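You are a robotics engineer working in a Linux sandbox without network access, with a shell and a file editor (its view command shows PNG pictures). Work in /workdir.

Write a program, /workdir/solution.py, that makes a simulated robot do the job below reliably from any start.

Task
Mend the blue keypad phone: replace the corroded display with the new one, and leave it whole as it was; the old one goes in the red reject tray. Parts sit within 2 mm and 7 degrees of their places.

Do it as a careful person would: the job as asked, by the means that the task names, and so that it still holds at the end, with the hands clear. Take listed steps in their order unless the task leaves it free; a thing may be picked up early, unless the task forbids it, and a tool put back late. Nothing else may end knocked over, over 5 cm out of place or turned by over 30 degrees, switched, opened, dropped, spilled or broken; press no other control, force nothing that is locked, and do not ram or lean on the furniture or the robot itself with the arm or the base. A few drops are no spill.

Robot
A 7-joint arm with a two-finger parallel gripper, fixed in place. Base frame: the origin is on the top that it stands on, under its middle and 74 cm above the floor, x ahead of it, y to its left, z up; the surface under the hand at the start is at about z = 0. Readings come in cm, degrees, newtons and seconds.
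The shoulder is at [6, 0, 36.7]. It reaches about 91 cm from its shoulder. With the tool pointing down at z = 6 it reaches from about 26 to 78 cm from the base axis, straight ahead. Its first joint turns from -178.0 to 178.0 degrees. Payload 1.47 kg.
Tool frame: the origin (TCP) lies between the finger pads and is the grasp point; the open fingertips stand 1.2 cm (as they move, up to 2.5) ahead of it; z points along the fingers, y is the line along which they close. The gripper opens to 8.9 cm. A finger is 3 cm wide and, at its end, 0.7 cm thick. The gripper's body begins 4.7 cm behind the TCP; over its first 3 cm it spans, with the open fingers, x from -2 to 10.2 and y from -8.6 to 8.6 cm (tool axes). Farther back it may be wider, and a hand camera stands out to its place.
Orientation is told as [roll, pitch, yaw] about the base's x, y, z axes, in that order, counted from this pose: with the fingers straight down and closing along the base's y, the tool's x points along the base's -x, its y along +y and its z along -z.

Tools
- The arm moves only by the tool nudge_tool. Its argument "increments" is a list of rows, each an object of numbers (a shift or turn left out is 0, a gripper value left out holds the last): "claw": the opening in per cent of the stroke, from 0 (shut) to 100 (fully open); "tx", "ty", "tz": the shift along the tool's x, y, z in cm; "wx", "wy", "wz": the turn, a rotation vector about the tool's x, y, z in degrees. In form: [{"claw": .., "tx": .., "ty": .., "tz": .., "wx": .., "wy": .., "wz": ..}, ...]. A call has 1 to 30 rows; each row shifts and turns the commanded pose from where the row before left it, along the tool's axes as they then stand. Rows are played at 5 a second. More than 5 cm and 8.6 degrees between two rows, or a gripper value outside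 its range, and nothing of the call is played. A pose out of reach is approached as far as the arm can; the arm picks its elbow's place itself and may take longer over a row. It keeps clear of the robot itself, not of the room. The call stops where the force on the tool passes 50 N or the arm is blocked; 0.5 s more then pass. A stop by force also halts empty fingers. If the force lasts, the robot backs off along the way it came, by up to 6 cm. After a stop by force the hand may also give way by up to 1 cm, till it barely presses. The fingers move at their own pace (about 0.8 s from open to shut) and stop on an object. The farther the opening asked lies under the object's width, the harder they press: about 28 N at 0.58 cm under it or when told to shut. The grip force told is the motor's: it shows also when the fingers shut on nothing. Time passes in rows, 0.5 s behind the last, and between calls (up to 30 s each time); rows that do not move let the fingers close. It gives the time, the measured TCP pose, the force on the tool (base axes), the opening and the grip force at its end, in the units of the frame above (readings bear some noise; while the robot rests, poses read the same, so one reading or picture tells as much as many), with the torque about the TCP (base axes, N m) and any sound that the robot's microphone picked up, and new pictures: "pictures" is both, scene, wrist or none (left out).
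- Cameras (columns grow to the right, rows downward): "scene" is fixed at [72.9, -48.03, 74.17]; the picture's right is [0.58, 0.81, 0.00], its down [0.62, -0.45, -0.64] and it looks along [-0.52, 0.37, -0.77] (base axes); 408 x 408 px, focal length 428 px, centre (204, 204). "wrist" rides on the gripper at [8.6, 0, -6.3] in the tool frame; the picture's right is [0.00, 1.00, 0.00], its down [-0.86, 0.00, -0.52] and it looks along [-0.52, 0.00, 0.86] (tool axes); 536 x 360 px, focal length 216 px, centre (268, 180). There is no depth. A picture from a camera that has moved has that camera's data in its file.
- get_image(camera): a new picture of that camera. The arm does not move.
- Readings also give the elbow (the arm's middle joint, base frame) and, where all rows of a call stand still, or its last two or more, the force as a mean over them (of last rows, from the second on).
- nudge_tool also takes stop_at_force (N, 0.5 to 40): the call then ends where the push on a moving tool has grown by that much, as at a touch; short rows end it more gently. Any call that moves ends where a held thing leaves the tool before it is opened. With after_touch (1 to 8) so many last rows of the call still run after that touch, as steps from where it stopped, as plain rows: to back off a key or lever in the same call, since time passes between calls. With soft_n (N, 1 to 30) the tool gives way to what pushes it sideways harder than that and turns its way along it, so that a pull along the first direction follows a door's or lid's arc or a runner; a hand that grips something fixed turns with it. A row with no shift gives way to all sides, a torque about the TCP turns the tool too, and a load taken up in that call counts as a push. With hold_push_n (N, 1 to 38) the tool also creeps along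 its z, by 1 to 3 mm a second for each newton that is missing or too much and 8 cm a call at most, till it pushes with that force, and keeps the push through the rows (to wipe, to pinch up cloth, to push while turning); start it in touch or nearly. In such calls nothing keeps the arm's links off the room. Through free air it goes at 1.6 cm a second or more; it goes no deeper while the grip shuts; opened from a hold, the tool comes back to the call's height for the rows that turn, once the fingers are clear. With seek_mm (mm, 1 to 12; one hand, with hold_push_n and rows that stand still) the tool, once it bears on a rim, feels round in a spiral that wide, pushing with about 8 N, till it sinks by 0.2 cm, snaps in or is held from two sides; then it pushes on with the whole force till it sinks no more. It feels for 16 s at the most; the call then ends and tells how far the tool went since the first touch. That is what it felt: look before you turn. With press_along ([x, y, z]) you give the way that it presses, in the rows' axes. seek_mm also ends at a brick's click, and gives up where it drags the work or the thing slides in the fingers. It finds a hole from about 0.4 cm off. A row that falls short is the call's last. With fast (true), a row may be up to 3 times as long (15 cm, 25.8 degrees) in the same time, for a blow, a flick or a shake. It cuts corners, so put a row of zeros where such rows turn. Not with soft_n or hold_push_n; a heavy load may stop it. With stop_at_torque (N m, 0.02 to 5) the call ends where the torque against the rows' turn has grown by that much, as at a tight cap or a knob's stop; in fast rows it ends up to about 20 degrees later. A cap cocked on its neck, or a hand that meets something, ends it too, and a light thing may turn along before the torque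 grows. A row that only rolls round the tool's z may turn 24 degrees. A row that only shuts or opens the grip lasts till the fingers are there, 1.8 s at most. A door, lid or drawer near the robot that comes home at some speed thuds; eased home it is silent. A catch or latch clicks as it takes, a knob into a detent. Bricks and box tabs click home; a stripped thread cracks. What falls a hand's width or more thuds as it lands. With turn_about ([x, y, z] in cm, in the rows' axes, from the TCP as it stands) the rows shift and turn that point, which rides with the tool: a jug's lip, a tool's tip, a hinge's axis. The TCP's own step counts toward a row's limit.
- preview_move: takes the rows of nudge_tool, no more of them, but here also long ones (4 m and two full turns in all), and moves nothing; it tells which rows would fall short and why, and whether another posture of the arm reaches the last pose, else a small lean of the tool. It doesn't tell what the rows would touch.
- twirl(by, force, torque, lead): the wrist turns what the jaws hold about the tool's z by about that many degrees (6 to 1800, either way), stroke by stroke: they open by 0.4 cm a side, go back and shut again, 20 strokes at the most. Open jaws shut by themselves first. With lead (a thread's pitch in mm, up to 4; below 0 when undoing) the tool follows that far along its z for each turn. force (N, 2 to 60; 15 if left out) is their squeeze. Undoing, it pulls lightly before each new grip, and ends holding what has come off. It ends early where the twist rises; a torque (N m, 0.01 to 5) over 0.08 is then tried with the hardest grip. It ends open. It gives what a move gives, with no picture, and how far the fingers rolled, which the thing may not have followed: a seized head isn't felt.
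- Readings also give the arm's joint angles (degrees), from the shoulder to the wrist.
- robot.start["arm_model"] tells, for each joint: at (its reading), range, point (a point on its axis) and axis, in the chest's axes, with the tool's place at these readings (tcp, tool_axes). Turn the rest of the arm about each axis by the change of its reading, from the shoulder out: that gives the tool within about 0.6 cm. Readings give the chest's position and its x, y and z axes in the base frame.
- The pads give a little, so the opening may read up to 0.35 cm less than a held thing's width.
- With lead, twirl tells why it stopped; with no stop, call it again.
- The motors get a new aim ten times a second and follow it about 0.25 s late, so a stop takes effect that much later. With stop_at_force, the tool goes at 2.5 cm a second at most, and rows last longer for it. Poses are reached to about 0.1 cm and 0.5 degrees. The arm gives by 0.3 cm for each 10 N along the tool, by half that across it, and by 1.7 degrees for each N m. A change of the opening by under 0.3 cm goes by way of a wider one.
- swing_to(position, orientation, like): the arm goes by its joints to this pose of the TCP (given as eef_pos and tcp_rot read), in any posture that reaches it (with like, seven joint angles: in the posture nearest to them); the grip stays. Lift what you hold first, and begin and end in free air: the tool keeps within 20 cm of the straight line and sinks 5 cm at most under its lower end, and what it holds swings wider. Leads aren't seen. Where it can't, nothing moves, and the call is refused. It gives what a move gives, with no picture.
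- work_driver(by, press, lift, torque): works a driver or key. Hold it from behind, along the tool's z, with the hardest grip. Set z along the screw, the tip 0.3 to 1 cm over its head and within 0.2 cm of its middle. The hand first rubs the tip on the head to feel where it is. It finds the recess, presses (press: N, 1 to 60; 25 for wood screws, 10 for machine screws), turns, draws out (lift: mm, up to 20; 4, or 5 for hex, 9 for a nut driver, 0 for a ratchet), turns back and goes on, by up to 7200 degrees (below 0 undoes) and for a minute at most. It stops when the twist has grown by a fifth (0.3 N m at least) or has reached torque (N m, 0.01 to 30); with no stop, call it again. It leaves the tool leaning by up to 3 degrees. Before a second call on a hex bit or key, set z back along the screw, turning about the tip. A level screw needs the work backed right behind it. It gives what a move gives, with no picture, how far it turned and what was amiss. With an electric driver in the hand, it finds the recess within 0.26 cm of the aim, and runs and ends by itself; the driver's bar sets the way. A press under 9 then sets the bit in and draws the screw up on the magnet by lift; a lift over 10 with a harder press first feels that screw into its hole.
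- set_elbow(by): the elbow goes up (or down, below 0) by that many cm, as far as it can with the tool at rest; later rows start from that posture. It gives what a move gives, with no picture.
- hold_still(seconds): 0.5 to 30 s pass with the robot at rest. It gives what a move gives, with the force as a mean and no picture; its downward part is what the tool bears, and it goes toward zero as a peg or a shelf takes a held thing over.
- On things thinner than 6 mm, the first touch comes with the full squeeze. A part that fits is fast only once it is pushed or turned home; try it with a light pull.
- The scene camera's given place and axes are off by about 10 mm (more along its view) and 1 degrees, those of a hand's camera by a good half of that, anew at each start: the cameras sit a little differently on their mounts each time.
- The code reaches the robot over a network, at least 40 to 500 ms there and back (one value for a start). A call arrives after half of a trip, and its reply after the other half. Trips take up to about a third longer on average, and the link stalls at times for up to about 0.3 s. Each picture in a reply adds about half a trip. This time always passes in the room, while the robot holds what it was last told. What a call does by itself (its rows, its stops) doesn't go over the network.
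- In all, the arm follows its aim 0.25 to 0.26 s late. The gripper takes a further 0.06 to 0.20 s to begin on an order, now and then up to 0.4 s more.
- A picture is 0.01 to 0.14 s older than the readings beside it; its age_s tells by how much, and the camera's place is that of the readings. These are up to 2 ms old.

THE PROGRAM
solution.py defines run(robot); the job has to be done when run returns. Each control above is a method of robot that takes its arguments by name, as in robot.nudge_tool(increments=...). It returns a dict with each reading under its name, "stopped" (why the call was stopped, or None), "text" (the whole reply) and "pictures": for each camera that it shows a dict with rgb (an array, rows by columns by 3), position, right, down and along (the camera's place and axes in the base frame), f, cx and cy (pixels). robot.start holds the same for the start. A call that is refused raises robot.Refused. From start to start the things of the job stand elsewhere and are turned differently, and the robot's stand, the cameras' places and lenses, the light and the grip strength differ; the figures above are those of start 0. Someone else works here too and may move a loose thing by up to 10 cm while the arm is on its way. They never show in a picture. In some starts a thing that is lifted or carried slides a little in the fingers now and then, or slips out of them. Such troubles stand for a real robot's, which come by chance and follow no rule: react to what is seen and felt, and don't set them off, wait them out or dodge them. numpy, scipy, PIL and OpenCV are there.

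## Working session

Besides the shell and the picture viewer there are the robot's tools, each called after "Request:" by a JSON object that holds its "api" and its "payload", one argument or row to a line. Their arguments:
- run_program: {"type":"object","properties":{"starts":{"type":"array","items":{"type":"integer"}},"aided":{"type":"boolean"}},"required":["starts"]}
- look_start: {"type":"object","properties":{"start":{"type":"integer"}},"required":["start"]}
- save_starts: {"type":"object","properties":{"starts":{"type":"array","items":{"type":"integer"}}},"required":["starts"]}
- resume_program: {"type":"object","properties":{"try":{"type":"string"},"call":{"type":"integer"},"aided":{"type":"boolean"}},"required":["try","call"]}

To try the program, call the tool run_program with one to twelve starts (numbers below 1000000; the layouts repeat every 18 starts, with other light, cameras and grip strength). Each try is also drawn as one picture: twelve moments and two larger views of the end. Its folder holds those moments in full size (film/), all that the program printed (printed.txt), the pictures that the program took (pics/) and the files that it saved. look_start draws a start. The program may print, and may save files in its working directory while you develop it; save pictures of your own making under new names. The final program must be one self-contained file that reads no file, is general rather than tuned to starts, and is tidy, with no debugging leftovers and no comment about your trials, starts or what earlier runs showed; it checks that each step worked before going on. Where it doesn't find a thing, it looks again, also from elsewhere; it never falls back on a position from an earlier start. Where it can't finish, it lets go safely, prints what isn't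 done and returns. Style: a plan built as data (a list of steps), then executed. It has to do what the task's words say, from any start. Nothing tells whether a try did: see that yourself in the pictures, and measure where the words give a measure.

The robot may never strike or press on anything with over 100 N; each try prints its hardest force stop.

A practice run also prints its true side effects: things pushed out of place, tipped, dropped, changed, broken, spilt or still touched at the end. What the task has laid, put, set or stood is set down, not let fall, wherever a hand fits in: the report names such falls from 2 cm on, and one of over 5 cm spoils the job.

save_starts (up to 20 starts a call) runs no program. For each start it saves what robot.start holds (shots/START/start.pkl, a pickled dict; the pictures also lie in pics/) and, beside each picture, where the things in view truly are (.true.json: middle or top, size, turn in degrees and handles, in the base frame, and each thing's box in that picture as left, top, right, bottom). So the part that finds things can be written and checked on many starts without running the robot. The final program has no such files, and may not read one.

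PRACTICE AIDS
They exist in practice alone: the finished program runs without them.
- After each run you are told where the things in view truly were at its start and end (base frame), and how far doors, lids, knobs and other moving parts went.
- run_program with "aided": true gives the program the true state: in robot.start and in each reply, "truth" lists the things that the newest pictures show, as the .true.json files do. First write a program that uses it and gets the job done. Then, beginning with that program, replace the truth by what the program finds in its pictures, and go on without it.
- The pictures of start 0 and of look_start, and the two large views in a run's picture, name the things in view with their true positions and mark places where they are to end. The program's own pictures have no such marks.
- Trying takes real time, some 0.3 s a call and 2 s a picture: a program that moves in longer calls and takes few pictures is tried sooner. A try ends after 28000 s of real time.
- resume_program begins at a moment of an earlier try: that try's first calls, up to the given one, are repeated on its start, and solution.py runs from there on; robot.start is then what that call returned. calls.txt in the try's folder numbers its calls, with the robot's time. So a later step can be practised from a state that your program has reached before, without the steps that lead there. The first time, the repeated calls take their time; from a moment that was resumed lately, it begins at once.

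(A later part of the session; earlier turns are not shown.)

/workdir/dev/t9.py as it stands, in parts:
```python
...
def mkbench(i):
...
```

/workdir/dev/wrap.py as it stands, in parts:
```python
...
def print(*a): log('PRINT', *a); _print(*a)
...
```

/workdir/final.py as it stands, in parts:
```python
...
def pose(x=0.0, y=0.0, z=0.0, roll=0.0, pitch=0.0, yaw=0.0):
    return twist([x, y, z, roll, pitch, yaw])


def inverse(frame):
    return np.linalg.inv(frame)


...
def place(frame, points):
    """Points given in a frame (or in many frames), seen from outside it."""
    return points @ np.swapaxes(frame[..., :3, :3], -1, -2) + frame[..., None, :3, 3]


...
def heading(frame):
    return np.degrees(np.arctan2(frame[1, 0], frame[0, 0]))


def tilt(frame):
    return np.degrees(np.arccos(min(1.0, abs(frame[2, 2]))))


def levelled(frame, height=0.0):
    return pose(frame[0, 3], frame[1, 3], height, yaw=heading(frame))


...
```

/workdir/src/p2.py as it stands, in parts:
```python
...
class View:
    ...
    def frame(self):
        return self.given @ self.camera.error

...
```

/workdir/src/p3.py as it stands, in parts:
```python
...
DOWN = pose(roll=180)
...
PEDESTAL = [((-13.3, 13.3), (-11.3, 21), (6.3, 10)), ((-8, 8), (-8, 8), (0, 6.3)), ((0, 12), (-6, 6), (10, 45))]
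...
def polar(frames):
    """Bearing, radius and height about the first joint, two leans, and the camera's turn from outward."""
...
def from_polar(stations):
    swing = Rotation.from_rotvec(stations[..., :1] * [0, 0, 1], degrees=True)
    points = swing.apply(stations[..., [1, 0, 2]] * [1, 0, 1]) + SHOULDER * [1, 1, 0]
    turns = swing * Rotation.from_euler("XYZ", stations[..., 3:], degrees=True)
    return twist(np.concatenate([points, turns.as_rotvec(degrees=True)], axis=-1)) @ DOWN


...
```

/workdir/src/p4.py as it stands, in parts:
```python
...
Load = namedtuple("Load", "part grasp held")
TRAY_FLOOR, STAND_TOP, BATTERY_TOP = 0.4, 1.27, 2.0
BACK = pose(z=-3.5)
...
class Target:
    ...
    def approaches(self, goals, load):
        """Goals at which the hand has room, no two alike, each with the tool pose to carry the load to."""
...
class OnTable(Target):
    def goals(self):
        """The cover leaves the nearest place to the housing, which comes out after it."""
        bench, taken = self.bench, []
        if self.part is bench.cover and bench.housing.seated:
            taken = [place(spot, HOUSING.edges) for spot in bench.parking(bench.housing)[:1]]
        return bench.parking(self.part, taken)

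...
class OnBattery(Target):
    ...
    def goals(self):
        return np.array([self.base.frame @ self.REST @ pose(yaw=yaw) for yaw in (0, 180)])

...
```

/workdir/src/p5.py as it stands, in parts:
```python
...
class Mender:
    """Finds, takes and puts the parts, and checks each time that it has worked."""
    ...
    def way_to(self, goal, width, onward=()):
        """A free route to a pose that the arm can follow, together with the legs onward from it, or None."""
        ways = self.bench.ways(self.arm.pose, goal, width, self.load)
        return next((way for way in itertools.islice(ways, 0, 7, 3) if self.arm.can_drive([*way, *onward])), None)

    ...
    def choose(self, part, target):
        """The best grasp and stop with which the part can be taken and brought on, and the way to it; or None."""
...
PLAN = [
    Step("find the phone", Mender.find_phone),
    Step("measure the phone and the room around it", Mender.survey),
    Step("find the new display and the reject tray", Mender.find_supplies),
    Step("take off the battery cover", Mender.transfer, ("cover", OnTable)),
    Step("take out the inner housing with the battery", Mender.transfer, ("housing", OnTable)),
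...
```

```bash
cd /workdir/dev && cat > t13.py <<'E'
from t9 import *
class FakeArm:
    def __init__(s,p): s.pose=p; s.width=8.9; s.n=0
    def set_opening(s,w): s.width=w
    def can_drive(s,way): s.n+=1; return True
def PF(b,F):
    G=inverse(b.phone.frame)@F; return '(%.1f %.1f %.1f y%.0f t%.0f)'%(*G[:3,3],heading(G),tilt(G))
for i in map(int,sys.argv[1:]):
    b,W=mkbench(i)
    if b.tray.frame is None: b.tray.frame=b.phone.frame@pose(-21,0,0,yaw=20)
    b.new_display.frame[2,3]=STAND_TOP
    c=place(inverse(b.phone.frame),b.cells.reshape(-1,3)); b.table=((c[:,1]>-20.5)&(c[:,1]<15)&(abs(c[:,0])<35)).reshape(b.table.shape)
    for e in PEDESTAL[:1]: b.table&=~((b.cells[...,0]>e[0][0]-2)&(b.cells[...,0]<e[0][1]+2)&(b.cells[...,1]>e[1][0]-2)&(b.cells[...,1]<e[1][1]+2))
    m=Mender.__new__(Mender); m.bench=b; m.load=None; m.arm=FakeArm(from_polar(np.array([polar(b.phone.frame@DOWN)[0],31,20,0,0,0])))
    print('== layout',i)
    for st in PLAN[3:-1]:
        part=getattr(b,st.arguments[0]); target=st.arguments[1](b,part)
        for k in range(3):
            t0=time.time(); ch=m.choose(part,target)
            if not ch: print('  NONE',part.name); break
            g,way,stop=ch; tool=part.frame@g.frame; was=part.frame
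            if part.seat.tool is None: part.seat.tool=tool
            m.load=load=Load(part,g,g.held); part.seated=False; m.arm.pose=b.over(tool,load,tool[:3,2]); part.frame=m.arm.pose@g.held
            for goal,over in itertools.islice(stop.approaches(stop.goals(),load),6):
                w=m.way_to(over,g.grip.width)
                if w is not None: break
            else: print('  NO CARRY')
            top=max((np.concatenate(w)@g.held)[:,2,3])
            print('  %-17s %-9s tip %.2f x %.1f e%d lean %d skew %d op %.1f psi %.0f ->'%(part.name,type(stop).__name__,g.grip.tip,g.grip.x,g.grip.endwise,g.grip.lean,g.grip.skew,g.opening,polar(tool)[5]),PF(b,goal),'r %.0f psi %.0f'%tuple(polar(over)[[1,5]]),'legs',len(way),len(w),'top %.1f'%top,'%.1fs'%(time.time()-t0))
            part.frame=levelled(goal,part.levels[np.argmin(abs(part.levels-goal[2,3]+.5*(tilt(goal)>1)))]); m.load=None; m.arm.pose=goal@inverse(g.held)@BACK
            if stop is target: part.seated=stop.exact; break
E
(python t13.py 0 1 2 3 4 5 6 7 8 > /tmp/a.txt 2>&1 & python t13.py 9 10 11 12 13 14 15 16 17 > /tmp/b.txt 2>&1; wait); cat /tmp/a.txt /tmp/b.txt | cut -c1-150
```

```text
== layout 0
  battery cover     OnTable   tip 0.10 x 0.0 e0 lean 0 skew 0 op 6.6 psi 19 -> (16.5 -10.5 0.0 y0 t0) r 50 psi 24 legs 1 2 top 4.4 2.0s
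  inner housing     OnTable   tip 0.40 x 0.0 e0 lean 0 skew 0 op 6.4 psi 19 -> (0.0 -12.0 0.0 y0 t0) r 36 psi 37 legs 1 2 top 3.7 1.1s
  circuit board     OnBattery tip -0.35 x 0.0 e0 lean 0 skew 0 op 5.5 psi 19 -> (1.8 -12.0 2.0 y0 t0) r 38 psi 36 legs 1 1 top 3.6 0.3s
  corroded display  InTray    tip 0.15 x 0.0 e0 lean 0 skew 0 op 4.8 psi 21 -> (-18.5 -5.5 0.8 y-7 t10) r 19 psi 48 legs 1 1 top 3.5 2.2s
  new display       InPhone   tip 0.15 x 0.0 e0 lean 0 skew 0 op 4.8 psi 28 -> (-3.0 0.0 2.0 y0 t0) r 28 psi 21 legs 1 3 top 3.8 2.1s
  circuit board     InPhone   tip -0.35 x 0.0 e0 lean 0 skew 0 op 5.5 psi 36 -> (0.0 0.0 2.5 y0 t0) r 31 psi 19 legs 1 1 top 3.6 0.4s
  inner housing     InPhone   tip 0.40 x 0.0 e0 lean 0 skew 0 op 6.4 psi 37 -> (0.0 0.0 1.9 y0 t0) r 31 psi 19 legs 1 2 top 3.7 0.3s
  battery cover     InPhone   tip 0.10 x 0.0 e0 lean 0 skew 0 op 6.6 psi 24 -> (0.0 0.0 3.3 y0 t0) r 31 psi 19 legs 1 2 top 4.4 0.3s
leaf 0.9531552907195341 [ 1.61 13.43  0.05 -0.23 -0.96 -0.99]
== layout 1
  battery cover     OnTable   tip 0.10 x 0.0 e0 lean 0 skew 0 op 6.6 psi 20 -> (-16.5 -12.0 0.0 y0 t0) r 42 psi -4 legs 1 2 top 4.4 1.7s
  inner housing     OnTable   tip 0.40 x 0.0 e0 lean 0 skew 0 op 6.4 psi 20 -> (0.0 -12.0 0.0 y0 t0) r 26 psi -6 legs 1 2 top 3.7 1.2s
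  circuit board     OnBattery tip -0.35 x 0.0 e0 lean 0 skew 0 op 5.5 psi 20 -> (1.8 -12.0 2.0 y0 t0) r 24 psi -7 legs 1 1 top 3.6 0.4s
  corroded display  InTray    tip 0.15 x 0.0 e0 lean 0 skew 0 op 4.8 psi 18 -> (-21.0 0.0 0.4 y-10 t0) r 48 psi 1 legs 1 1 top 3.3 2.4s
  new display       OnTable   tip -0.45 x 0.0 e1 lean 10 skew 0 op 5.4 psi -17 -> (-27.0 9.0 0.0 y0 t0) r 56 psi -71 legs 1 3 top 5.0 3.7s
  new display       InPhone   tip 0.15 x 0.0 e0 lean 0 skew 0 op 4.8 psi 19 -> (-3.0 -0.0 2.0 y0 t0) r 30 psi 18 legs 1 1 top 3.3 1.4s
  circuit board     InPhone   tip -0.35 x 0.0 e0 lean 0 skew 0 op 5.5 psi -7 -> (-0.0 -0.0 2.5 y0 t0) r 27 psi 20 legs 1 1 top 3.6 0.3s
  inner housing     InPhone   tip 0.40 x 0.0 e0 lean 0 skew 0 op 6.4 psi -6 -> (-0.0 -0.0 1.9 y0 t0) r 27 psi 20 legs 1 2 top 3.7 0.3s
  battery cover     InPhone   tip 0.10 x 0.0 e0 lean 0 skew 0 op 6.6 psi -4 -> (-0.0 -0.0 3.3 y0 t0) r 27 psi 20 legs 1 2 top 4.4 0.3s
== layout 2
  battery cover     OnTable   tip 0.10 x 0.0 e0 lean 0 skew 0 op 6.6 psi 34 -> (-21.0 -12.0 0.0 y0 t0) r 42 psi 3 legs 1 2 top 4.4 1.5s
  inner housing     OnTable   tip 0.40 x 0.0 e0 lean 0 skew 0 op 6.4 psi 34 -> (-4.5 -12.0 0.0 y0 t0) r 25 psi 5 legs 1 2 top 3.7 1.0s
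  circuit board     OnBattery tip -0.35 x 0.0 e0 lean 0 skew 0 op 5.5 psi 34 -> (-2.7 -12.0 2.0 y0 t0) r 24 psi 5 legs 1 1 top 3.6 0.4s
  corroded display  InTray    tip 0.15 x 0.0 e0 lean 0 skew 0 op 4.8 psi 31 -> (-21.1 2.3 0.4 y2 t0) r 45 psi 24 legs 1 1 top 3.3 2.6s
  new display       OnTable   tip -0.45 x -1.5 e0 lean -45 skew 0 op 4.8 psi -90 -> (-12.0 7.5 0.0 y35 t0) r 40 psi -108 legs 3 1 top 3.5 1.5s
  new display       InPhone   tip 0.15 x -0.8 e0 lean 0 skew 0 op 4.8 psi 67 -> (-3.0 0.0 2.0 y0 t0) r 28 psi 30 legs 3 1 top 3.3 1.7s
  circuit board     InPhone   tip -0.35 x 0.0 e0 lean 0 skew 0 op 5.5 psi 5 -> (-0.0 0.0 2.5 y0 t0) r 25 psi 34 legs 1 1 top 3.6 0.4s
  inner housing     InPhone   tip 0.40 x 0.0 e0 lean 0 skew 0 op 6.4 psi 5 -> (-0.0 0.0 1.9 y0 t0) r 25 psi 34 legs 1 2 top 3.7 0.4s
  battery cover     InPhone   tip 0.10 x 0.0 e0 lean 0 skew 0 op 6.6 psi 3 -> (-0.0 0.0 3.3 y0 t0) r 25 psi 34 legs 1 2 top 4.4 0.3s
== layout 3
  battery cover     OnTable   tip 0.10 x 0.0 e0 lean 0 skew 0 op 6.6 psi 34 -> (-25.5 -13.5 0.0 y0 t0) r 46 psi 1 legs 1 2 top 4.4 1.7s
  inner housing     OnTable   tip 0.40 x 0.0 e0 lean 0 skew 0 op 6.4 psi 34 -> (-4.5 -12.0 0.0 y0 t0) r 25 psi 5 legs 1 2 top 3.7 0.9s
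  circuit board     OnBattery tip -0.35 x 0.0 e0 lean 0 skew 0 op 5.5 psi 34 -> (-2.7 -12.0 2.0 y0 t0) r 24 psi 5 legs 1 1 top 3.6 0.4s
  corroded display  InTray    tip 0.15 x 0.0 e0 lean 0 skew 0 op 4.8 psi 31 -> (-17.7 -2.9 0.4 y1 t0) r 40 psi 17 legs 1 1 top 3.3 2.7s
  new display       OnTable   tip -0.45 x 0.0 e0 lean 15 skew 0 op 4.8 psi 63 -> (-13.5 6.0 0.0 y0 t0) r 40 psi 31 legs 1 3 top 5.0 2.1s
  new display       InPhone   tip 0.15 x 0.0 e0 lean 0 skew 0 op 4.8 psi 31 -> (-3.0 0.0 2.0 y0 t0) r 28 psi 31 legs 1 1 top 3.3 1.9s
  circuit board     InPhone   tip -0.35 x 0.0 e0 lean 0 skew 0 op 5.5 psi 5 -> (-0.0 0.0 2.5 y0 t0) r 25 psi 34 legs 1 1 top 3.6 0.4s
  inner housing     InPhone   tip 0.40 x 0.0 e0 lean 0 skew 0 op 6.4 psi 5 -> (-0.0 0.0 1.9 y0 t0) r 25 psi 34 legs 1 2 top 3.7 0.4s
  battery cover     InPhone   tip 0.10 x 0.0 e0 lean 0 skew 0 op 6.6 psi 1 -> (-0.0 0.0 3.3 y0 t0) r 25 psi 34 legs 1 2 top 4.4 0.3s
leaf 0.8713186451950914 [-3.83 13.06  0.05 -0.28 -0.04  0.63]
== layout 4
  battery cover     OnTable   tip 0.10 x 0.0 e0 lean 0 skew 0 op 6.6 psi 28 -> (-19.5 -13.5 0.0 y0 t0) r 39 psi -5 legs 1 2 top 4.4 1.7s
  inner housing     OnTable   tip 0.40 x 0.0 e0 lean 0 skew 0 op 6.4 psi 28 -> (-3.0 -12.0 0.0 y0 t0) r 22 psi -5 legs 1 2 top 3.7 1.1s
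  circuit board     OnBattery tip -0.35 x -1.2 e0 lean 0 skew 0 op 5.5 psi 26 -> (-1.2 -12.0 2.0 y0 t0) r 21 psi -5 legs 1 1 top 3.6 0.3s
  corroded display  InTray    tip 0.15 x 0.0 e0 lean 0 skew 0 op 4.8 psi 24 -> (-21.0 0.0 0.4 y-10 t0) r 41 psi 4 legs 1 1 top 3.3 1.9s
  new display       OnTable   tip -0.45 x 0.0 e1 lean -25 skew -8 op 5.7 psi 165 -> (-13.5 -7.5 0.0 y0 t0) r 33 psi 94 legs 3 1 top 3.5 7.5s
  new display       InPhone   tip 0.15 x 0.0 e0 lean 0 skew 0 op 4.8 psi 4 -> (-3.0 0.0 2.0 y0 t0) r 24 psi 24 legs 2 1 top 3.3 1.4s
  circuit board     InPhone   tip -0.35 x -1.2 e0 lean 0 skew 0 op 5.5 psi -5 -> (0.0 0.0 2.5 y0 t0) r 23 psi 26 legs 1 1 top 3.6 0.3s
  inner housing     InPhone   tip 0.40 x 0.0 e0 lean 0 skew 0 op 6.4 psi -5 -> (0.0 0.0 1.9 y0 t0) r 21 psi 28 legs 1 2 top 3.7 0.3s
  battery cover     InPhone   tip 0.10 x 0.0 e0 lean 0 skew 0 op 6.6 psi -5 -> (0.0 0.0 3.3 y0 t0) r 21 psi 28 legs 1 2 top 4.4 0.3s
== layout 5
  battery cover     OnTable   tip 0.10 x 0.0 e0 lean 0 skew 0 op 6.6 psi 34 -> (-21.0 -13.5 0.0 y0 t0) r 42 psi 1 legs 1 2 top 4.4 1.8s
  inner housing     OnTable   tip 0.40 x 0.0 e0 lean 0 skew 0 op 6.4 psi 34 -> (-4.5 -12.0 0.0 y0 t0) r 25 psi 5 legs 1 2 top 3.7 1.1s
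  circuit board     OnBattery tip -0.35 x 0.0 e0 lean 0 skew 0 op 5.5 psi 34 -> (-2.7 -12.0 2.0 y0 t0) r 24 psi 5 legs 1 1 top 3.6 0.4s
  corroded display  InTray    tip 0.15 x 0.0 e0 lean 0 skew 0 op 4.8 psi 31 -> (-22.3 0.2 0.4 y8 t0) r 45 psi 27 legs 1 1 top 3.3 2.6s
  new display       OnTable   tip 0.15 x -1.5 e0 lean 0 skew 0 op 4.8 psi 49 -> (-13.5 -6.0 0.0 y0 t0) r 37 psi 13 legs 3 2 top 3.1 2.1s
  new display       InPhone   tip 0.15 x 0.0 e0 lean 0 skew 0 op 4.8 psi 13 -> (-3.0 0.0 2.0 y0 t0) r 28 psi 31 legs 1 1 top 3.3 1.6s
  circuit board     InPhone   tip -0.35 x 0.0 e0 lean 0 skew 0 op 5.5 psi 5 -> (-0.0 0.0 2.5 y0 t0) r 25 psi 34 legs 1 1 top 3.6 0.4s
  inner housing     InPhone   tip 0.40 x 0.0 e0 lean 0 skew 0 op 6.4 psi 5 -> (-0.0 0.0 1.9 y0 t0) r 25 psi 34 legs 1 2 top 3.7 0.5s
  battery cover     InPhone   tip 0.10 x 0.0 e0 lean 0 skew 0 op 6.6 psi 1 -> (-0.0 0.0 3.3 y0 t0) r 25 psi 34 legs 1 2 top 4.4 0.4s
== layout 6
  battery cover     OnTable   tip 0.10 x 0.0 e0 lean 0 skew 0 op 6.6 psi 15 -> (-24.0 -6.0 0.0 y-0 t0) r 45 psi -0 legs 1 2 top 4.4 1.7s
  inner housing     OnTable   tip 0.40 x 0.0 e0 lean 0 skew 0 op 6.4 psi 15 -> (-9.0 -10.5 0.0 y-0 t0) r 30 psi -9 legs 1 2 top 3.7 1.2s
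  circuit board     OnBattery tip -0.35 x 0.0 e0 lean 0 skew 0 op 5.5 psi 15 -> (-7.2 -10.5 2.0 y-0 t0) r 28 psi -10 legs 1 1 top 3.6 0.5s
  corroded display  InTray    tip 0.15 x 0.0 e0 lean 0 skew 0 op 4.8 psi 14 -> (-15.9 2.8 0.4 y-8 t0) r 38 psi 5 legs 1 1 top 3.3 3.2s
  new display       OnTable   tip -0.45 x 0.0 e0 lean 20 skew 0 op 4.8 psi 67 -> (-21.0 -15.0 0.0 y-0 t0) r 43 psi -13 legs 1 1 top 3.5 2.7s
  new display       InPhone   tip 0.15 x 0.0 e0 lean 0 skew 0 op 4.8 psi -13 -> (-3.0 0.0 2.0 y-0 t0) r 24 psi 14 legs 1 1 top 3.3 1.7s
  circuit board     InPhone   tip -0.35 x 0.0 e0 lean 0 skew 0 op 5.5 psi -10 -> (0.0 0.0 2.5 y-0 t0) r 21 psi 15 legs 1 1 top 3.6 0.4s
  inner housing     InPhone   tip 0.40 x 0.0 e0 lean 0 skew 0 op 6.4 psi -9 -> (0.0 0.0 1.9 y-0 t0) r 21 psi 15 legs 1 2 top 3.7 0.4s
  battery cover     InPhone   tip 0.10 x 0.0 e0 lean 0 skew 0 op 6.6 psi -0 -> (0.0 0.0 3.3 y-0 t0) r 21 psi 15 legs 1 2 top 4.4 0.5s
== layout 7
  battery cover     OnTable   tip 0.10 x 0.0 e0 lean 0 skew 0 op 6.6 psi 34 -> (-21.0 -10.5 0.0 y0 t0) r 42 psi 5 legs 1 2 top 4.4 2.1s
  inner housing     OnTable   tip 0.40 x 0.0 e0 lean 0 skew 0 op 6.4 psi 34 -> (-4.5 -12.0 0.0 y0 t0) r 25 psi 5 legs 1 2 top 3.7 1.6s
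  circuit board     OnBattery tip -0.35 x 0.0 e0 lean 0 skew 0 op 5.5 psi 34 -> (-2.7 -12.0 2.0 y0 t0) r 24 psi 5 legs 1 1 top 3.6 0.6s
  corroded display  InTray    tip 0.15 x 0.0 e0 lean 0 skew 0 op 4.8 psi 31 -> (-26.2 2.3 0.4 y-12 t0) r 50 psi 7 legs 1 1 top 3.3 4.3s
  new display       InPhone   tip 0.15 x 0.0 e0 lean 0 skew 0 op 4.8 psi 97 -> (-3.0 0.0 2.0 y0 t0) r 28 psi 31 legs 3 1 top 3.3 2.8s
  circuit board     InPhone   tip -0.35 x 0.0 e0 lean 0 skew 0 op 5.5 psi 5 -> (-0.0 0.0 2.5 y0 t0) r 25 psi 34 legs 1 1 top 3.6 0.6s
  inner housing     InPhone   tip 0.40 x 0.0 e0 lean 0 skew 0 op 6.4 psi 5 -> (-0.0 0.0 1.9 y0 t0) r 25 psi 34 legs 1 2 top 3.7 0.5s
  battery cover     InPhone   tip 0.10 x 0.0 e0 lean 0 skew 0 op 6.6 psi 5 -> (-0.0 0.0 3.3 y0 t0) r 25 psi 34 legs 1 2 top 4.4 0.6s
== layout 8
  battery cover     OnTable   tip 0.10 x 0.0 e0 lean 0 skew 0 op 6.6 psi 20 -> (-16.5 -10.5 0.0 y0 t0) r 42 psi -2 legs 1 2 top 4.4 2.6s
  inner housing     OnTable   tip 0.40 x 0.0 e0 lean 0 skew 0 op 6.4 psi 20 -> (0.0 -12.0 0.0 y0 t0) r 26 psi -6 legs 1 2 top 3.7 1.5s
  circuit board     OnBattery tip -0.35 x 0.0 e0 lean 0 skew 0 op 5.5 psi 20 -> (1.8 -12.0 2.0 y0 t0) r 24 psi -7 legs 1 1 top 3.6 0.6s
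  corroded display  InTray    tip 0.15 x 0.0 e0 lean 0 skew 0 op 4.8 psi 18 -> (-18.0 3.1 0.4 y15 t0) r 45 psi 31 legs 1 1 top 3.3 3.9s
  new display       OnTable   tip -0.45 x 0.0 e0 lean 10 skew 0 op 4.8 psi 8 -> (-28.5 -6.0 0.0 y0 t0) r 54 psi 3 legs 1 1 top 3.5 2.6s
  new display       InPhone   tip 0.15 x 0.0 e0 lean 0 skew 0 op 4.8 psi 3 -> (-3.0 -0.0 2.0 y0 t0) r 30 psi 18 legs 1 1 top 3.3 2.0s
  circuit board     InPhone   tip -0.35 x 0.0 e0 lean 0 skew 0 op 5.5 psi -7 -> (-0.0 -0.0 2.5 y0 t0) r 27 psi 20 legs 1 1 top 3.6 0.6s
  inner housing     InPhone   tip 0.40 x 0.0 e0 lean 0 skew 0 op 6.4 psi -6 -> (-0.0 -0.0 1.9 y0 t0) r 27 psi 20 legs 1 2 top 3.7 0.5s
  battery cover     InPhone   tip 0.10 x 0.0 e0 lean 0 skew 0 op 6.6 psi -2 -> (-0.0 -0.0 3.3 y0 t0) r 27 psi 20 legs 1 2 top 4.4 0.6s
leaf 0.8855542528945153 [-13.02  11.12  -0.02   0.68   0.26   2.19]
== layout 9
  battery cover     OnTable   tip 0.10 x 0.0 e0 lean 0 skew 0 op 6.6 psi 2 -> (-18.0 4.5 0.0 y-0 t0) r 44 psi 7 legs 1 2 top 4.4 1.8s
  inner housing     OnTable   tip 0.40 x 0.0 e0 lean 0 skew 0 op 6.4 psi 2 -> (-4.5 -15.0 0.0 y-0 t0) r 33 psi -25 legs 1 2 top 3.7 1.1s
  circuit board     OnBattery tip -0.35 x 0.0 e0 lean 0 skew 0 op 5.5 psi 2 -> (-2.7 -15.0 2.0 y-0 t0) r 32 psi -27 legs 1 1 top 3.6 0.4s
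  corroded display  InTray    tip 0.15 x 0.0 e0 lean 0 skew 0 op 4.8 psi 1 -> (-18.5 -5.3 0.4 y-0 t0) r 44 psi -6 legs 1 1 top 3.3 2.7s
  NONE new display
  circuit board     InPhone   tip -0.35 x 0.0 e0 lean 0 skew 0 op 5.5 psi -27 -> (0.0 -0.0 2.5 y-0 t0) r 26 psi 2 legs 1 1 top 3.6 0.3s
  inner housing     InPhone   tip 0.40 x 0.0 e0 lean 0 skew 0 op 6.4 psi -25 -> (0.0 -0.0 1.9 y-0 t0) r 26 psi 2 legs 1 2 top 3.7 0.3s
  battery cover     InPhone   tip 0.10 x 0.0 e0 lean 0 skew 0 op 6.6 psi 7 -> (0.0 -0.0 3.3 y-0 t0) r 26 psi 2 legs 1 2 top 4.4 0.3s
== layout 10
  battery cover     OnTable   tip 0.10 x 0.0 e0 lean 0 skew 0 op 6.6 psi 2 -> (-24.0 7.5 0.0 y-0 t0) r 50 psi 9 legs 1 2 top 4.4 1.7s
  inner housing     OnTable   tip 0.40 x 0.0 e0 lean 0 skew 0 op 6.4 psi 2 -> (-6.0 -12.0 0.0 y-0 t0) r 34 psi -20 legs 1 2 top 3.7 1.1s
  circuit board     OnBattery tip -0.35 x 0.0 e0 lean 0 skew 0 op 5.5 psi 2 -> (-4.2 -12.0 2.0 y-0 t0) r 32 psi -21 legs 1 1 top 3.6 0.3s
  corroded display  InTray    tip 0.15 x 0.0 e0 lean 0 skew 0 op 4.8 psi 1 -> (-23.3 -4.9 0.4 y-7 t0) r 49 psi -12 legs 1 1 top 3.3 2.2s
  new display       OnTable   tip -0.45 x 0.8 e1 lean -30 skew 0 op 5.4 psi 156 -> (-13.5 3.0 0.0 y-0 t0) r 40 psi 96 legs 1 3 top 6.5 2.0s
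  new display       InPhone   tip 0.15 x 0.0 e0 lean 0 skew 0 op 4.8 psi 5 -> (-3.0 0.0 2.0 y-0 t0) r 29 psi 1 legs 3 1 top 3.3 1.7s
  circuit board     InPhone   tip -0.35 x 0.0 e0 lean 0 skew 0 op 5.5 psi -21 -> (0.0 -0.0 2.5 y-0 t0) r 26 psi 2 legs 1 1 top 3.6 0.4s
  inner housing     InPhone   tip 0.40 x 0.0 e0 lean 0 skew 0 op 6.4 psi -20 -> (0.0 -0.0 1.9 y-0 t0) r 26 psi 2 legs 1 2 top 3.7 0.3s
  battery cover     InPhone   tip 0.10 x 0.0 e0 lean 0 skew 0 op 6.6 psi 9 -> (0.0 -0.0 3.3 y-0 t0) r 26 psi 2 legs 1 2 top 4.4 0.3s
== layout 11
  battery cover     OnTable   tip 0.10 x 0.0 e0 lean 0 skew 0 op 6.6 psi -7 -> (16.5 -10.5 0.0 y0 t0) r 52 psi 7 legs 1 2 top 4.4 1.6s
  inner housing     OnTable   tip 0.40 x 0.0 e0 lean 0 skew 0 op 6.4 psi -7 -> (0.0 -12.0 0.0 y0 t0) r 36 psi 13 legs 1 2 top 3.7 0.9s
  circuit board     OnBattery tip -0.35 x 0.0 e0 lean 0 skew 0 op 5.5 psi -7 -> (1.8 -12.0 2.0 y0 t0) r 38 psi 12 legs 1 1 top 3.6 0.3s
  corroded display  InTray    tip 0.15 x 0.0 e0 lean 0 skew 0 op 4.8 psi -7 -> (-16.4 2.3 0.8 y5 t10) r 20 psi -14 legs 1 1 top 3.5 1.9s
  new display       InPhone   tip 0.15 x 0.0 e0 lean 0 skew 0 op 4.8 psi 29 -> (-3.0 0.0 2.0 y0 t0) r 32 psi -7 legs 1 3 top 3.8 1.7s
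  circuit board     InPhone   tip -0.35 x 0.0 e0 lean 0 skew 0 op 5.5 psi 12 -> (0.0 0.0 2.5 y0 t0) r 35 psi -7 legs 1 1 top 3.6 0.3s
  inner housing     InPhone   tip 0.40 x 0.0 e0 lean 0 skew 0 op 6.4 psi 13 -> (0.0 0.0 1.9 y0 t0) r 35 psi -7 legs 1 2 top 3.7 0.3s
  battery cover     InPhone   tip 0.10 x 0.0 e0 lean 0 skew 0 op 6.6 psi 7 -> (0.0 0.0 3.3 y0 t0) r 35 psi -7 legs 1 2 top 4.4 0.3s
leaf 0.9156121464057128 [ 2.96 12.45  0.05 -0.3   0.48 -0.44]
== layout 12
  battery cover     OnTable   tip 0.10 x 0.0 e0 lean 0 skew 0 op 6.6 psi 20 -> (-16.5 -13.5 0.0 y0 t0) r 42 psi -6 legs 1 2 top 4.4 1.6s
  inner housing     OnTable   tip 0.40 x 0.0 e0 lean 0 skew 0 op 6.4 psi 20 -> (0.0 -12.0 0.0 y0 t0) r 26 psi -6 legs 1 2 top 3.7 0.9s
  circuit board     OnBattery tip -0.35 x 0.0 e0 lean 0 skew 0 op 5.5 psi 20 -> (1.8 -12.0 2.0 y0 t0) r 24 psi -7 legs 1 1 top 3.6 0.3s
  corroded display  InTray    tip 0.15 x 0.0 e0 lean 0 skew 0 op 4.8 psi 18 -> (-24.0 -0.1 0.4 y-6 t0) r 51 psi 4 legs 1 1 top 3.3 2.2s
  new display       OnTable   tip -0.45 x 0.8 e0 lean 10 skew 0 op 4.8 psi 36 -> (-15.0 7.5 0.0 y0 t0) r 43 psi 23 legs 3 3 top 3.9 3.4s
  new display       InPhone   tip 0.15 x 0.0 e0 lean 0 skew 0 op 4.8 psi 22 -> (-3.0 -0.0 2.0 y0 t0) r 30 psi 18 legs 1 1 top 3.3 1.5s
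  circuit board     InPhone   tip -0.35 x 0.0 e0 lean 0 skew 0 op 5.5 psi -7 -> (-0.0 -0.0 2.5 y0 t0) r 27 psi 20 legs 1 1 top 3.6 0.3s
  inner housing     InPhone   tip 0.40 x 0.0 e0 lean 0 skew 0 op 6.4 psi -6 -> (-0.0 -0.0 1.9 y0 t0) r 27 psi 20 legs 1 2 top 3.7 0.4s
  battery cover     InPhone   tip 0.10 x 0.0 e0 lean 0 skew 0 op 6.6 psi -6 -> (-0.0 -0.0 3.3 y0 t0) r 27 psi 20 legs 1 2 top 4.4 0.4s
== layout 13
  battery cover     OnTable   tip 0.10 x 0.0 e0 lean 0 skew 0 op 6.6 psi 20 -> (-16.5 -12.0 0.0 y0 t0) r 42 psi -4 legs 1 2 top 4.4 1.6s
  inner housing     OnTable   tip 0.40 x 0.0 e0 lean 0 skew 0 op 6.4 psi 20 -> (0.0 -12.0 0.0 y0 t0) r 26 psi -6 legs 1 2 top 3.7 1.1s
  circuit board     OnBattery tip -0.35 x 0.0 e0 lean 0 skew 0 op 5.5 psi 20 -> (1.8 -12.0 2.0 y0 t0) r 24 psi -7 legs 1 1 top 3.6 0.4s
  corroded display  InTray    tip 0.15 x 0.0 e0 lean 0 skew 0 op 4.8 psi 18 -> (-21.0 0.0 0.4 y-10 t0) r 48 psi 1 legs 1 1 top 3.3 2.8s
  new display       OnTable   tip -0.45 x 0.0 e0 lean 10 skew 0 op 4.8 psi 36 -> (-12.0 7.5 0.0 y35 t0) r 41 psi 59 legs 1 1 top 3.5 2.0s
  new display       InPhone   tip 0.15 x -0.8 e0 lean 0 skew 0 op 4.8 psi 58 -> (-3.0 -0.0 2.0 y0 t0) r 31 psi 17 legs 1 1 top 3.3 1.5s
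  circuit board     InPhone   tip -0.35 x 0.0 e0 lean 0 skew 0 op 5.5 psi -7 -> (-0.0 -0.0 2.5 y0 t0) r 27 psi 20 legs 1 1 top 3.6 0.3s
  inner housing     InPhone   tip 0.40 x 0.0 e0 lean 0 skew 0 op 6.4 psi -6 -> (-0.0 -0.0 1.9 y0 t0) r 27 psi 20 legs 1 2 top 3.7 0.3s
  battery cover     InPhone   tip 0.10 x 0.0 e0 lean 0 skew 0 op 6.6 psi -4 -> (-0.0 -0.0 3.3 y0 t0) r 27 psi 20 legs 1 2 top 4.4 0.3s
== layout 14
  battery cover     OnTable   tip 0.10 x 0.0 e0 lean 0 skew 0 op 6.6 psi 29 -> (-19.5 6.0 0.0 y0 t0) r 50 psi 24 legs 1 2 top 4.4 1.7s
  inner housing     OnTable   tip 0.40 x 0.0 e0 lean 0 skew 0 op 6.4 psi 29 -> (0.0 -12.0 0.0 y0 t0) r 26 psi 5 legs 1 2 top 3.7 1.2s
  circuit board     OnBattery tip -0.35 x 0.0 e0 lean 0 skew 0 op 5.5 psi 29 -> (1.8 -12.0 2.0 y0 t0) r 24 psi 5 legs 1 1 top 3.6 0.4s
  corroded display  InTray    tip 0.15 x 0.0 e0 lean 0 skew 0 op 4.8 psi 26 -> (-23.4 -6.4 0.4 y9 t0) r 50 psi 18 legs 1 1 top 3.3 3.0s
  new display       OnTable   tip -0.45 x 0.0 e0 lean 10 skew 0 op 4.8 psi 24 -> (21.0 7.5 0.0 y0 t0) r 22 psi 78 legs 1 1 top 3.5 2.4s
  new display       InPhone   tip 0.15 x 0.0 e0 lean 0 skew 0 op 4.8 psi 78 -> (-3.0 -0.0 2.0 y0 t0) r 32 psi 26 legs 1 1 top 3.3 1.3s
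  circuit board     InPhone   tip -0.35 x 0.0 e0 lean 0 skew 0 op 5.5 psi 5 -> (-0.0 0.0 2.5 y0 t0) r 29 psi 29 legs 1 1 top 3.6 0.4s
  inner housing     InPhone   tip 0.40 x 0.0 e0 lean 0 skew 0 op 6.4 psi 5 -> (-0.0 0.0 1.9 y0 t0) r 29 psi 29 legs 1 2 top 3.7 0.3s
  battery cover     InPhone   tip 0.10 x 0.0 e0 lean 0 skew 0 op 6.6 psi 24 -> (-0.0 0.0 3.3 y0 t0) r 29 psi 29 legs 1 2 top 4.4 0.3s
== layout 15
  battery cover     OnTable   tip 0.10 x 0.0 e0 lean 0 skew 0 op 6.6 psi 20 -> (-16.5 -12.0 0.0 y0 t0) r 42 psi -4 legs 1 2 top 4.4 1.7s
  inner housing     OnTable   tip 0.40 x 0.0 e0 lean 0 skew 0 op 6.4 psi 20 -> (0.0 -12.0 0.0 y0 t0) r 26 psi -6 legs 1 2 top 3.7 1.2s
  circuit board     OnBattery tip -0.35 x 0.0 e0 lean 0 skew 0 op 5.5 psi 20 -> (1.8 -12.0 2.0 y0 t0) r 24 psi -7 legs 1 1 top 3.6 0.4s
  corroded display  InTray    tip 0.15 x 0.0 e0 lean 0 skew 0 op 4.8 psi 18 -> (-25.0 -1.8 0.4 y-14 t0) r 51 psi -6 legs 1 1 top 3.3 2.8s
  new display       OnTable   tip -0.45 x 0.0 e0 lean 10 skew 0 op 4.8 psi 57 -> (-15.0 7.5 0.0 y0 t0) r 44 psi 23 legs 3 3 top 4.4 3.7s
  new display       InPhone   tip 0.15 x 0.0 e0 lean 0 skew 0 op 4.8 psi 22 -> (-3.0 -0.0 2.0 y0 t0) r 30 psi 18 legs 1 1 top 3.3 1.8s
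  circuit board     InPhone   tip -0.35 x 0.0 e0 lean 0 skew 0 op 5.5 psi -7 -> (-0.0 -0.0 2.5 y0 t0) r 27 psi 20 legs 1 1 top 3.6 0.4s
  inner housing     InPhone   tip 0.40 x 0.0 e0 lean 0 skew 0 op 6.4 psi -6 -> (-0.0 -0.0 1.9 y0 t0) r 27 psi 20 legs 1 2 top 3.7 0.4s
  battery cover     InPhone   tip 0.10 x 0.0 e0 lean 0 skew 0 op 6.6 psi -4 -> (-0.0 -0.0 3.3 y0 t0) r 27 psi 20 legs 1 2 top 4.4 0.3s
== layout 16
  battery cover     OnTable   tip 0.10 x 0.0 e0 lean 0 skew 0 op 6.6 psi -19 -> (16.5 -13.5 0.0 y0 t0) r 46 psi 4 legs 1 2 top 4.4 1.7s
  inner housing     OnTable   tip 0.40 x 0.0 e0 lean 0 skew 0 op 6.4 psi -19 -> (0.0 -12.0 0.0 y0 t0) r 29 psi 4 legs 1 2 top 3.7 1.2s
  circuit board     OnBattery tip -0.35 x 0.0 e0 lean 0 skew 0 op 5.5 psi -19 -> (1.8 -12.0 2.0 y0 t0) r 31 psi 4 legs 1 1 top 3.6 0.3s
  corroded display  InTray    tip 0.15 x 0.0 e0 lean 0 skew 0 op 4.8 psi -21 -> (-18.5 4.2 0.8 y15 t10) r 18 psi -38 legs 1 1 top 3.5 2.5s
  new display       InPhone   tip 0.15 x 0.0 e0 lean 0 skew 0 op 4.8 psi -41 -> (-3.0 0.0 2.0 y0 t0) r 28 psi -21 legs 1 3 top 3.8 2.0s
  circuit board     InPhone   tip -0.35 x 0.0 e0 lean 0 skew 0 op 5.5 psi 4 -> (0.0 0.0 2.5 y0 t0) r 31 psi -19 legs 1 1 top 3.6 0.3s
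  inner housing     InPhone   tip 0.40 x 0.0 e0 lean 0 skew 0 op 6.4 psi 4 -> (0.0 0.0 1.9 y0 t0) r 31 psi -19 legs 1 2 top 3.7 0.3s
  battery cover     InPhone   tip 0.10 x 0.0 e0 lean 0 skew 0 op 6.6 psi 4 -> (0.0 0.0 3.3 y0 t0) r 31 psi -19 legs 1 2 top 4.4 0.4s
== layout 17
  battery cover     OnTable   tip 0.10 x 0.0 e0 lean 0 skew 0 op 6.6 psi 12 -> (-16.5 -12.0 0.0 y0 t0) r 41 psi -10 legs 1 2 top 4.4 1.7s
  inner housing     OnTable   tip 0.40 x 0.0 e0 lean 0 skew 0 op 6.4 psi 12 -> (0.0 -12.0 0.0 y0 t0) r 25 psi -16 legs 1 2 top 3.7 1.1s
  circuit board     OnBattery tip -0.35 x 0.0 e0 lean 0 skew 0 op 5.5 psi 12 -> (1.8 -12.0 2.0 y0 t0) r 23 psi -18 legs 1 1 top 3.6 0.4s
  corroded display  InTray    tip 0.15 x 0.0 e0 lean 0 skew 0 op 4.8 psi 10 -> (-21.0 0.0 0.4 y-10 t0) r 45 psi -4 legs 1 1 top 3.3 2.0s
  new display       OnTable   tip -0.45 x -1.5 e0 lean 30 skew 0 op 4.8 psi 63 -> (-12.0 7.5 0.0 y35 t0) r 39 psi 56 legs 1 3 top 4.2 1.8s
  new display       InPhone   tip 0.15 x -0.8 e0 lean 0 skew 0 op 4.8 psi 53 -> (-3.0 -0.0 2.0 y0 t0) r 28 psi 10 legs 1 1 top 3.3 1.4s
  circuit board     InPhone   tip -0.35 x 0.0 e0 lean 0 skew 0 op 5.5 psi -18 -> (0.0 0.0 2.5 y0 t0) r 25 psi 12 legs 1 1 top 3.6 0.3s
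  inner housing     InPhone   tip 0.40 x 0.0 e0 lean 0 skew 0 op 6.4 psi -16 -> (0.0 0.0 1.9 y0 t0) r 25 psi 12 legs 1 2 top 3.7 0.3s
  battery cover     InPhone   tip 0.10 x 0.0 e0 lean 0 skew 0 op 6.6 psi -10 -> (0.0 0.0 3.3 y0 t0) r 25 psi 12 legs 1 2 top 4.4 0.4s
```

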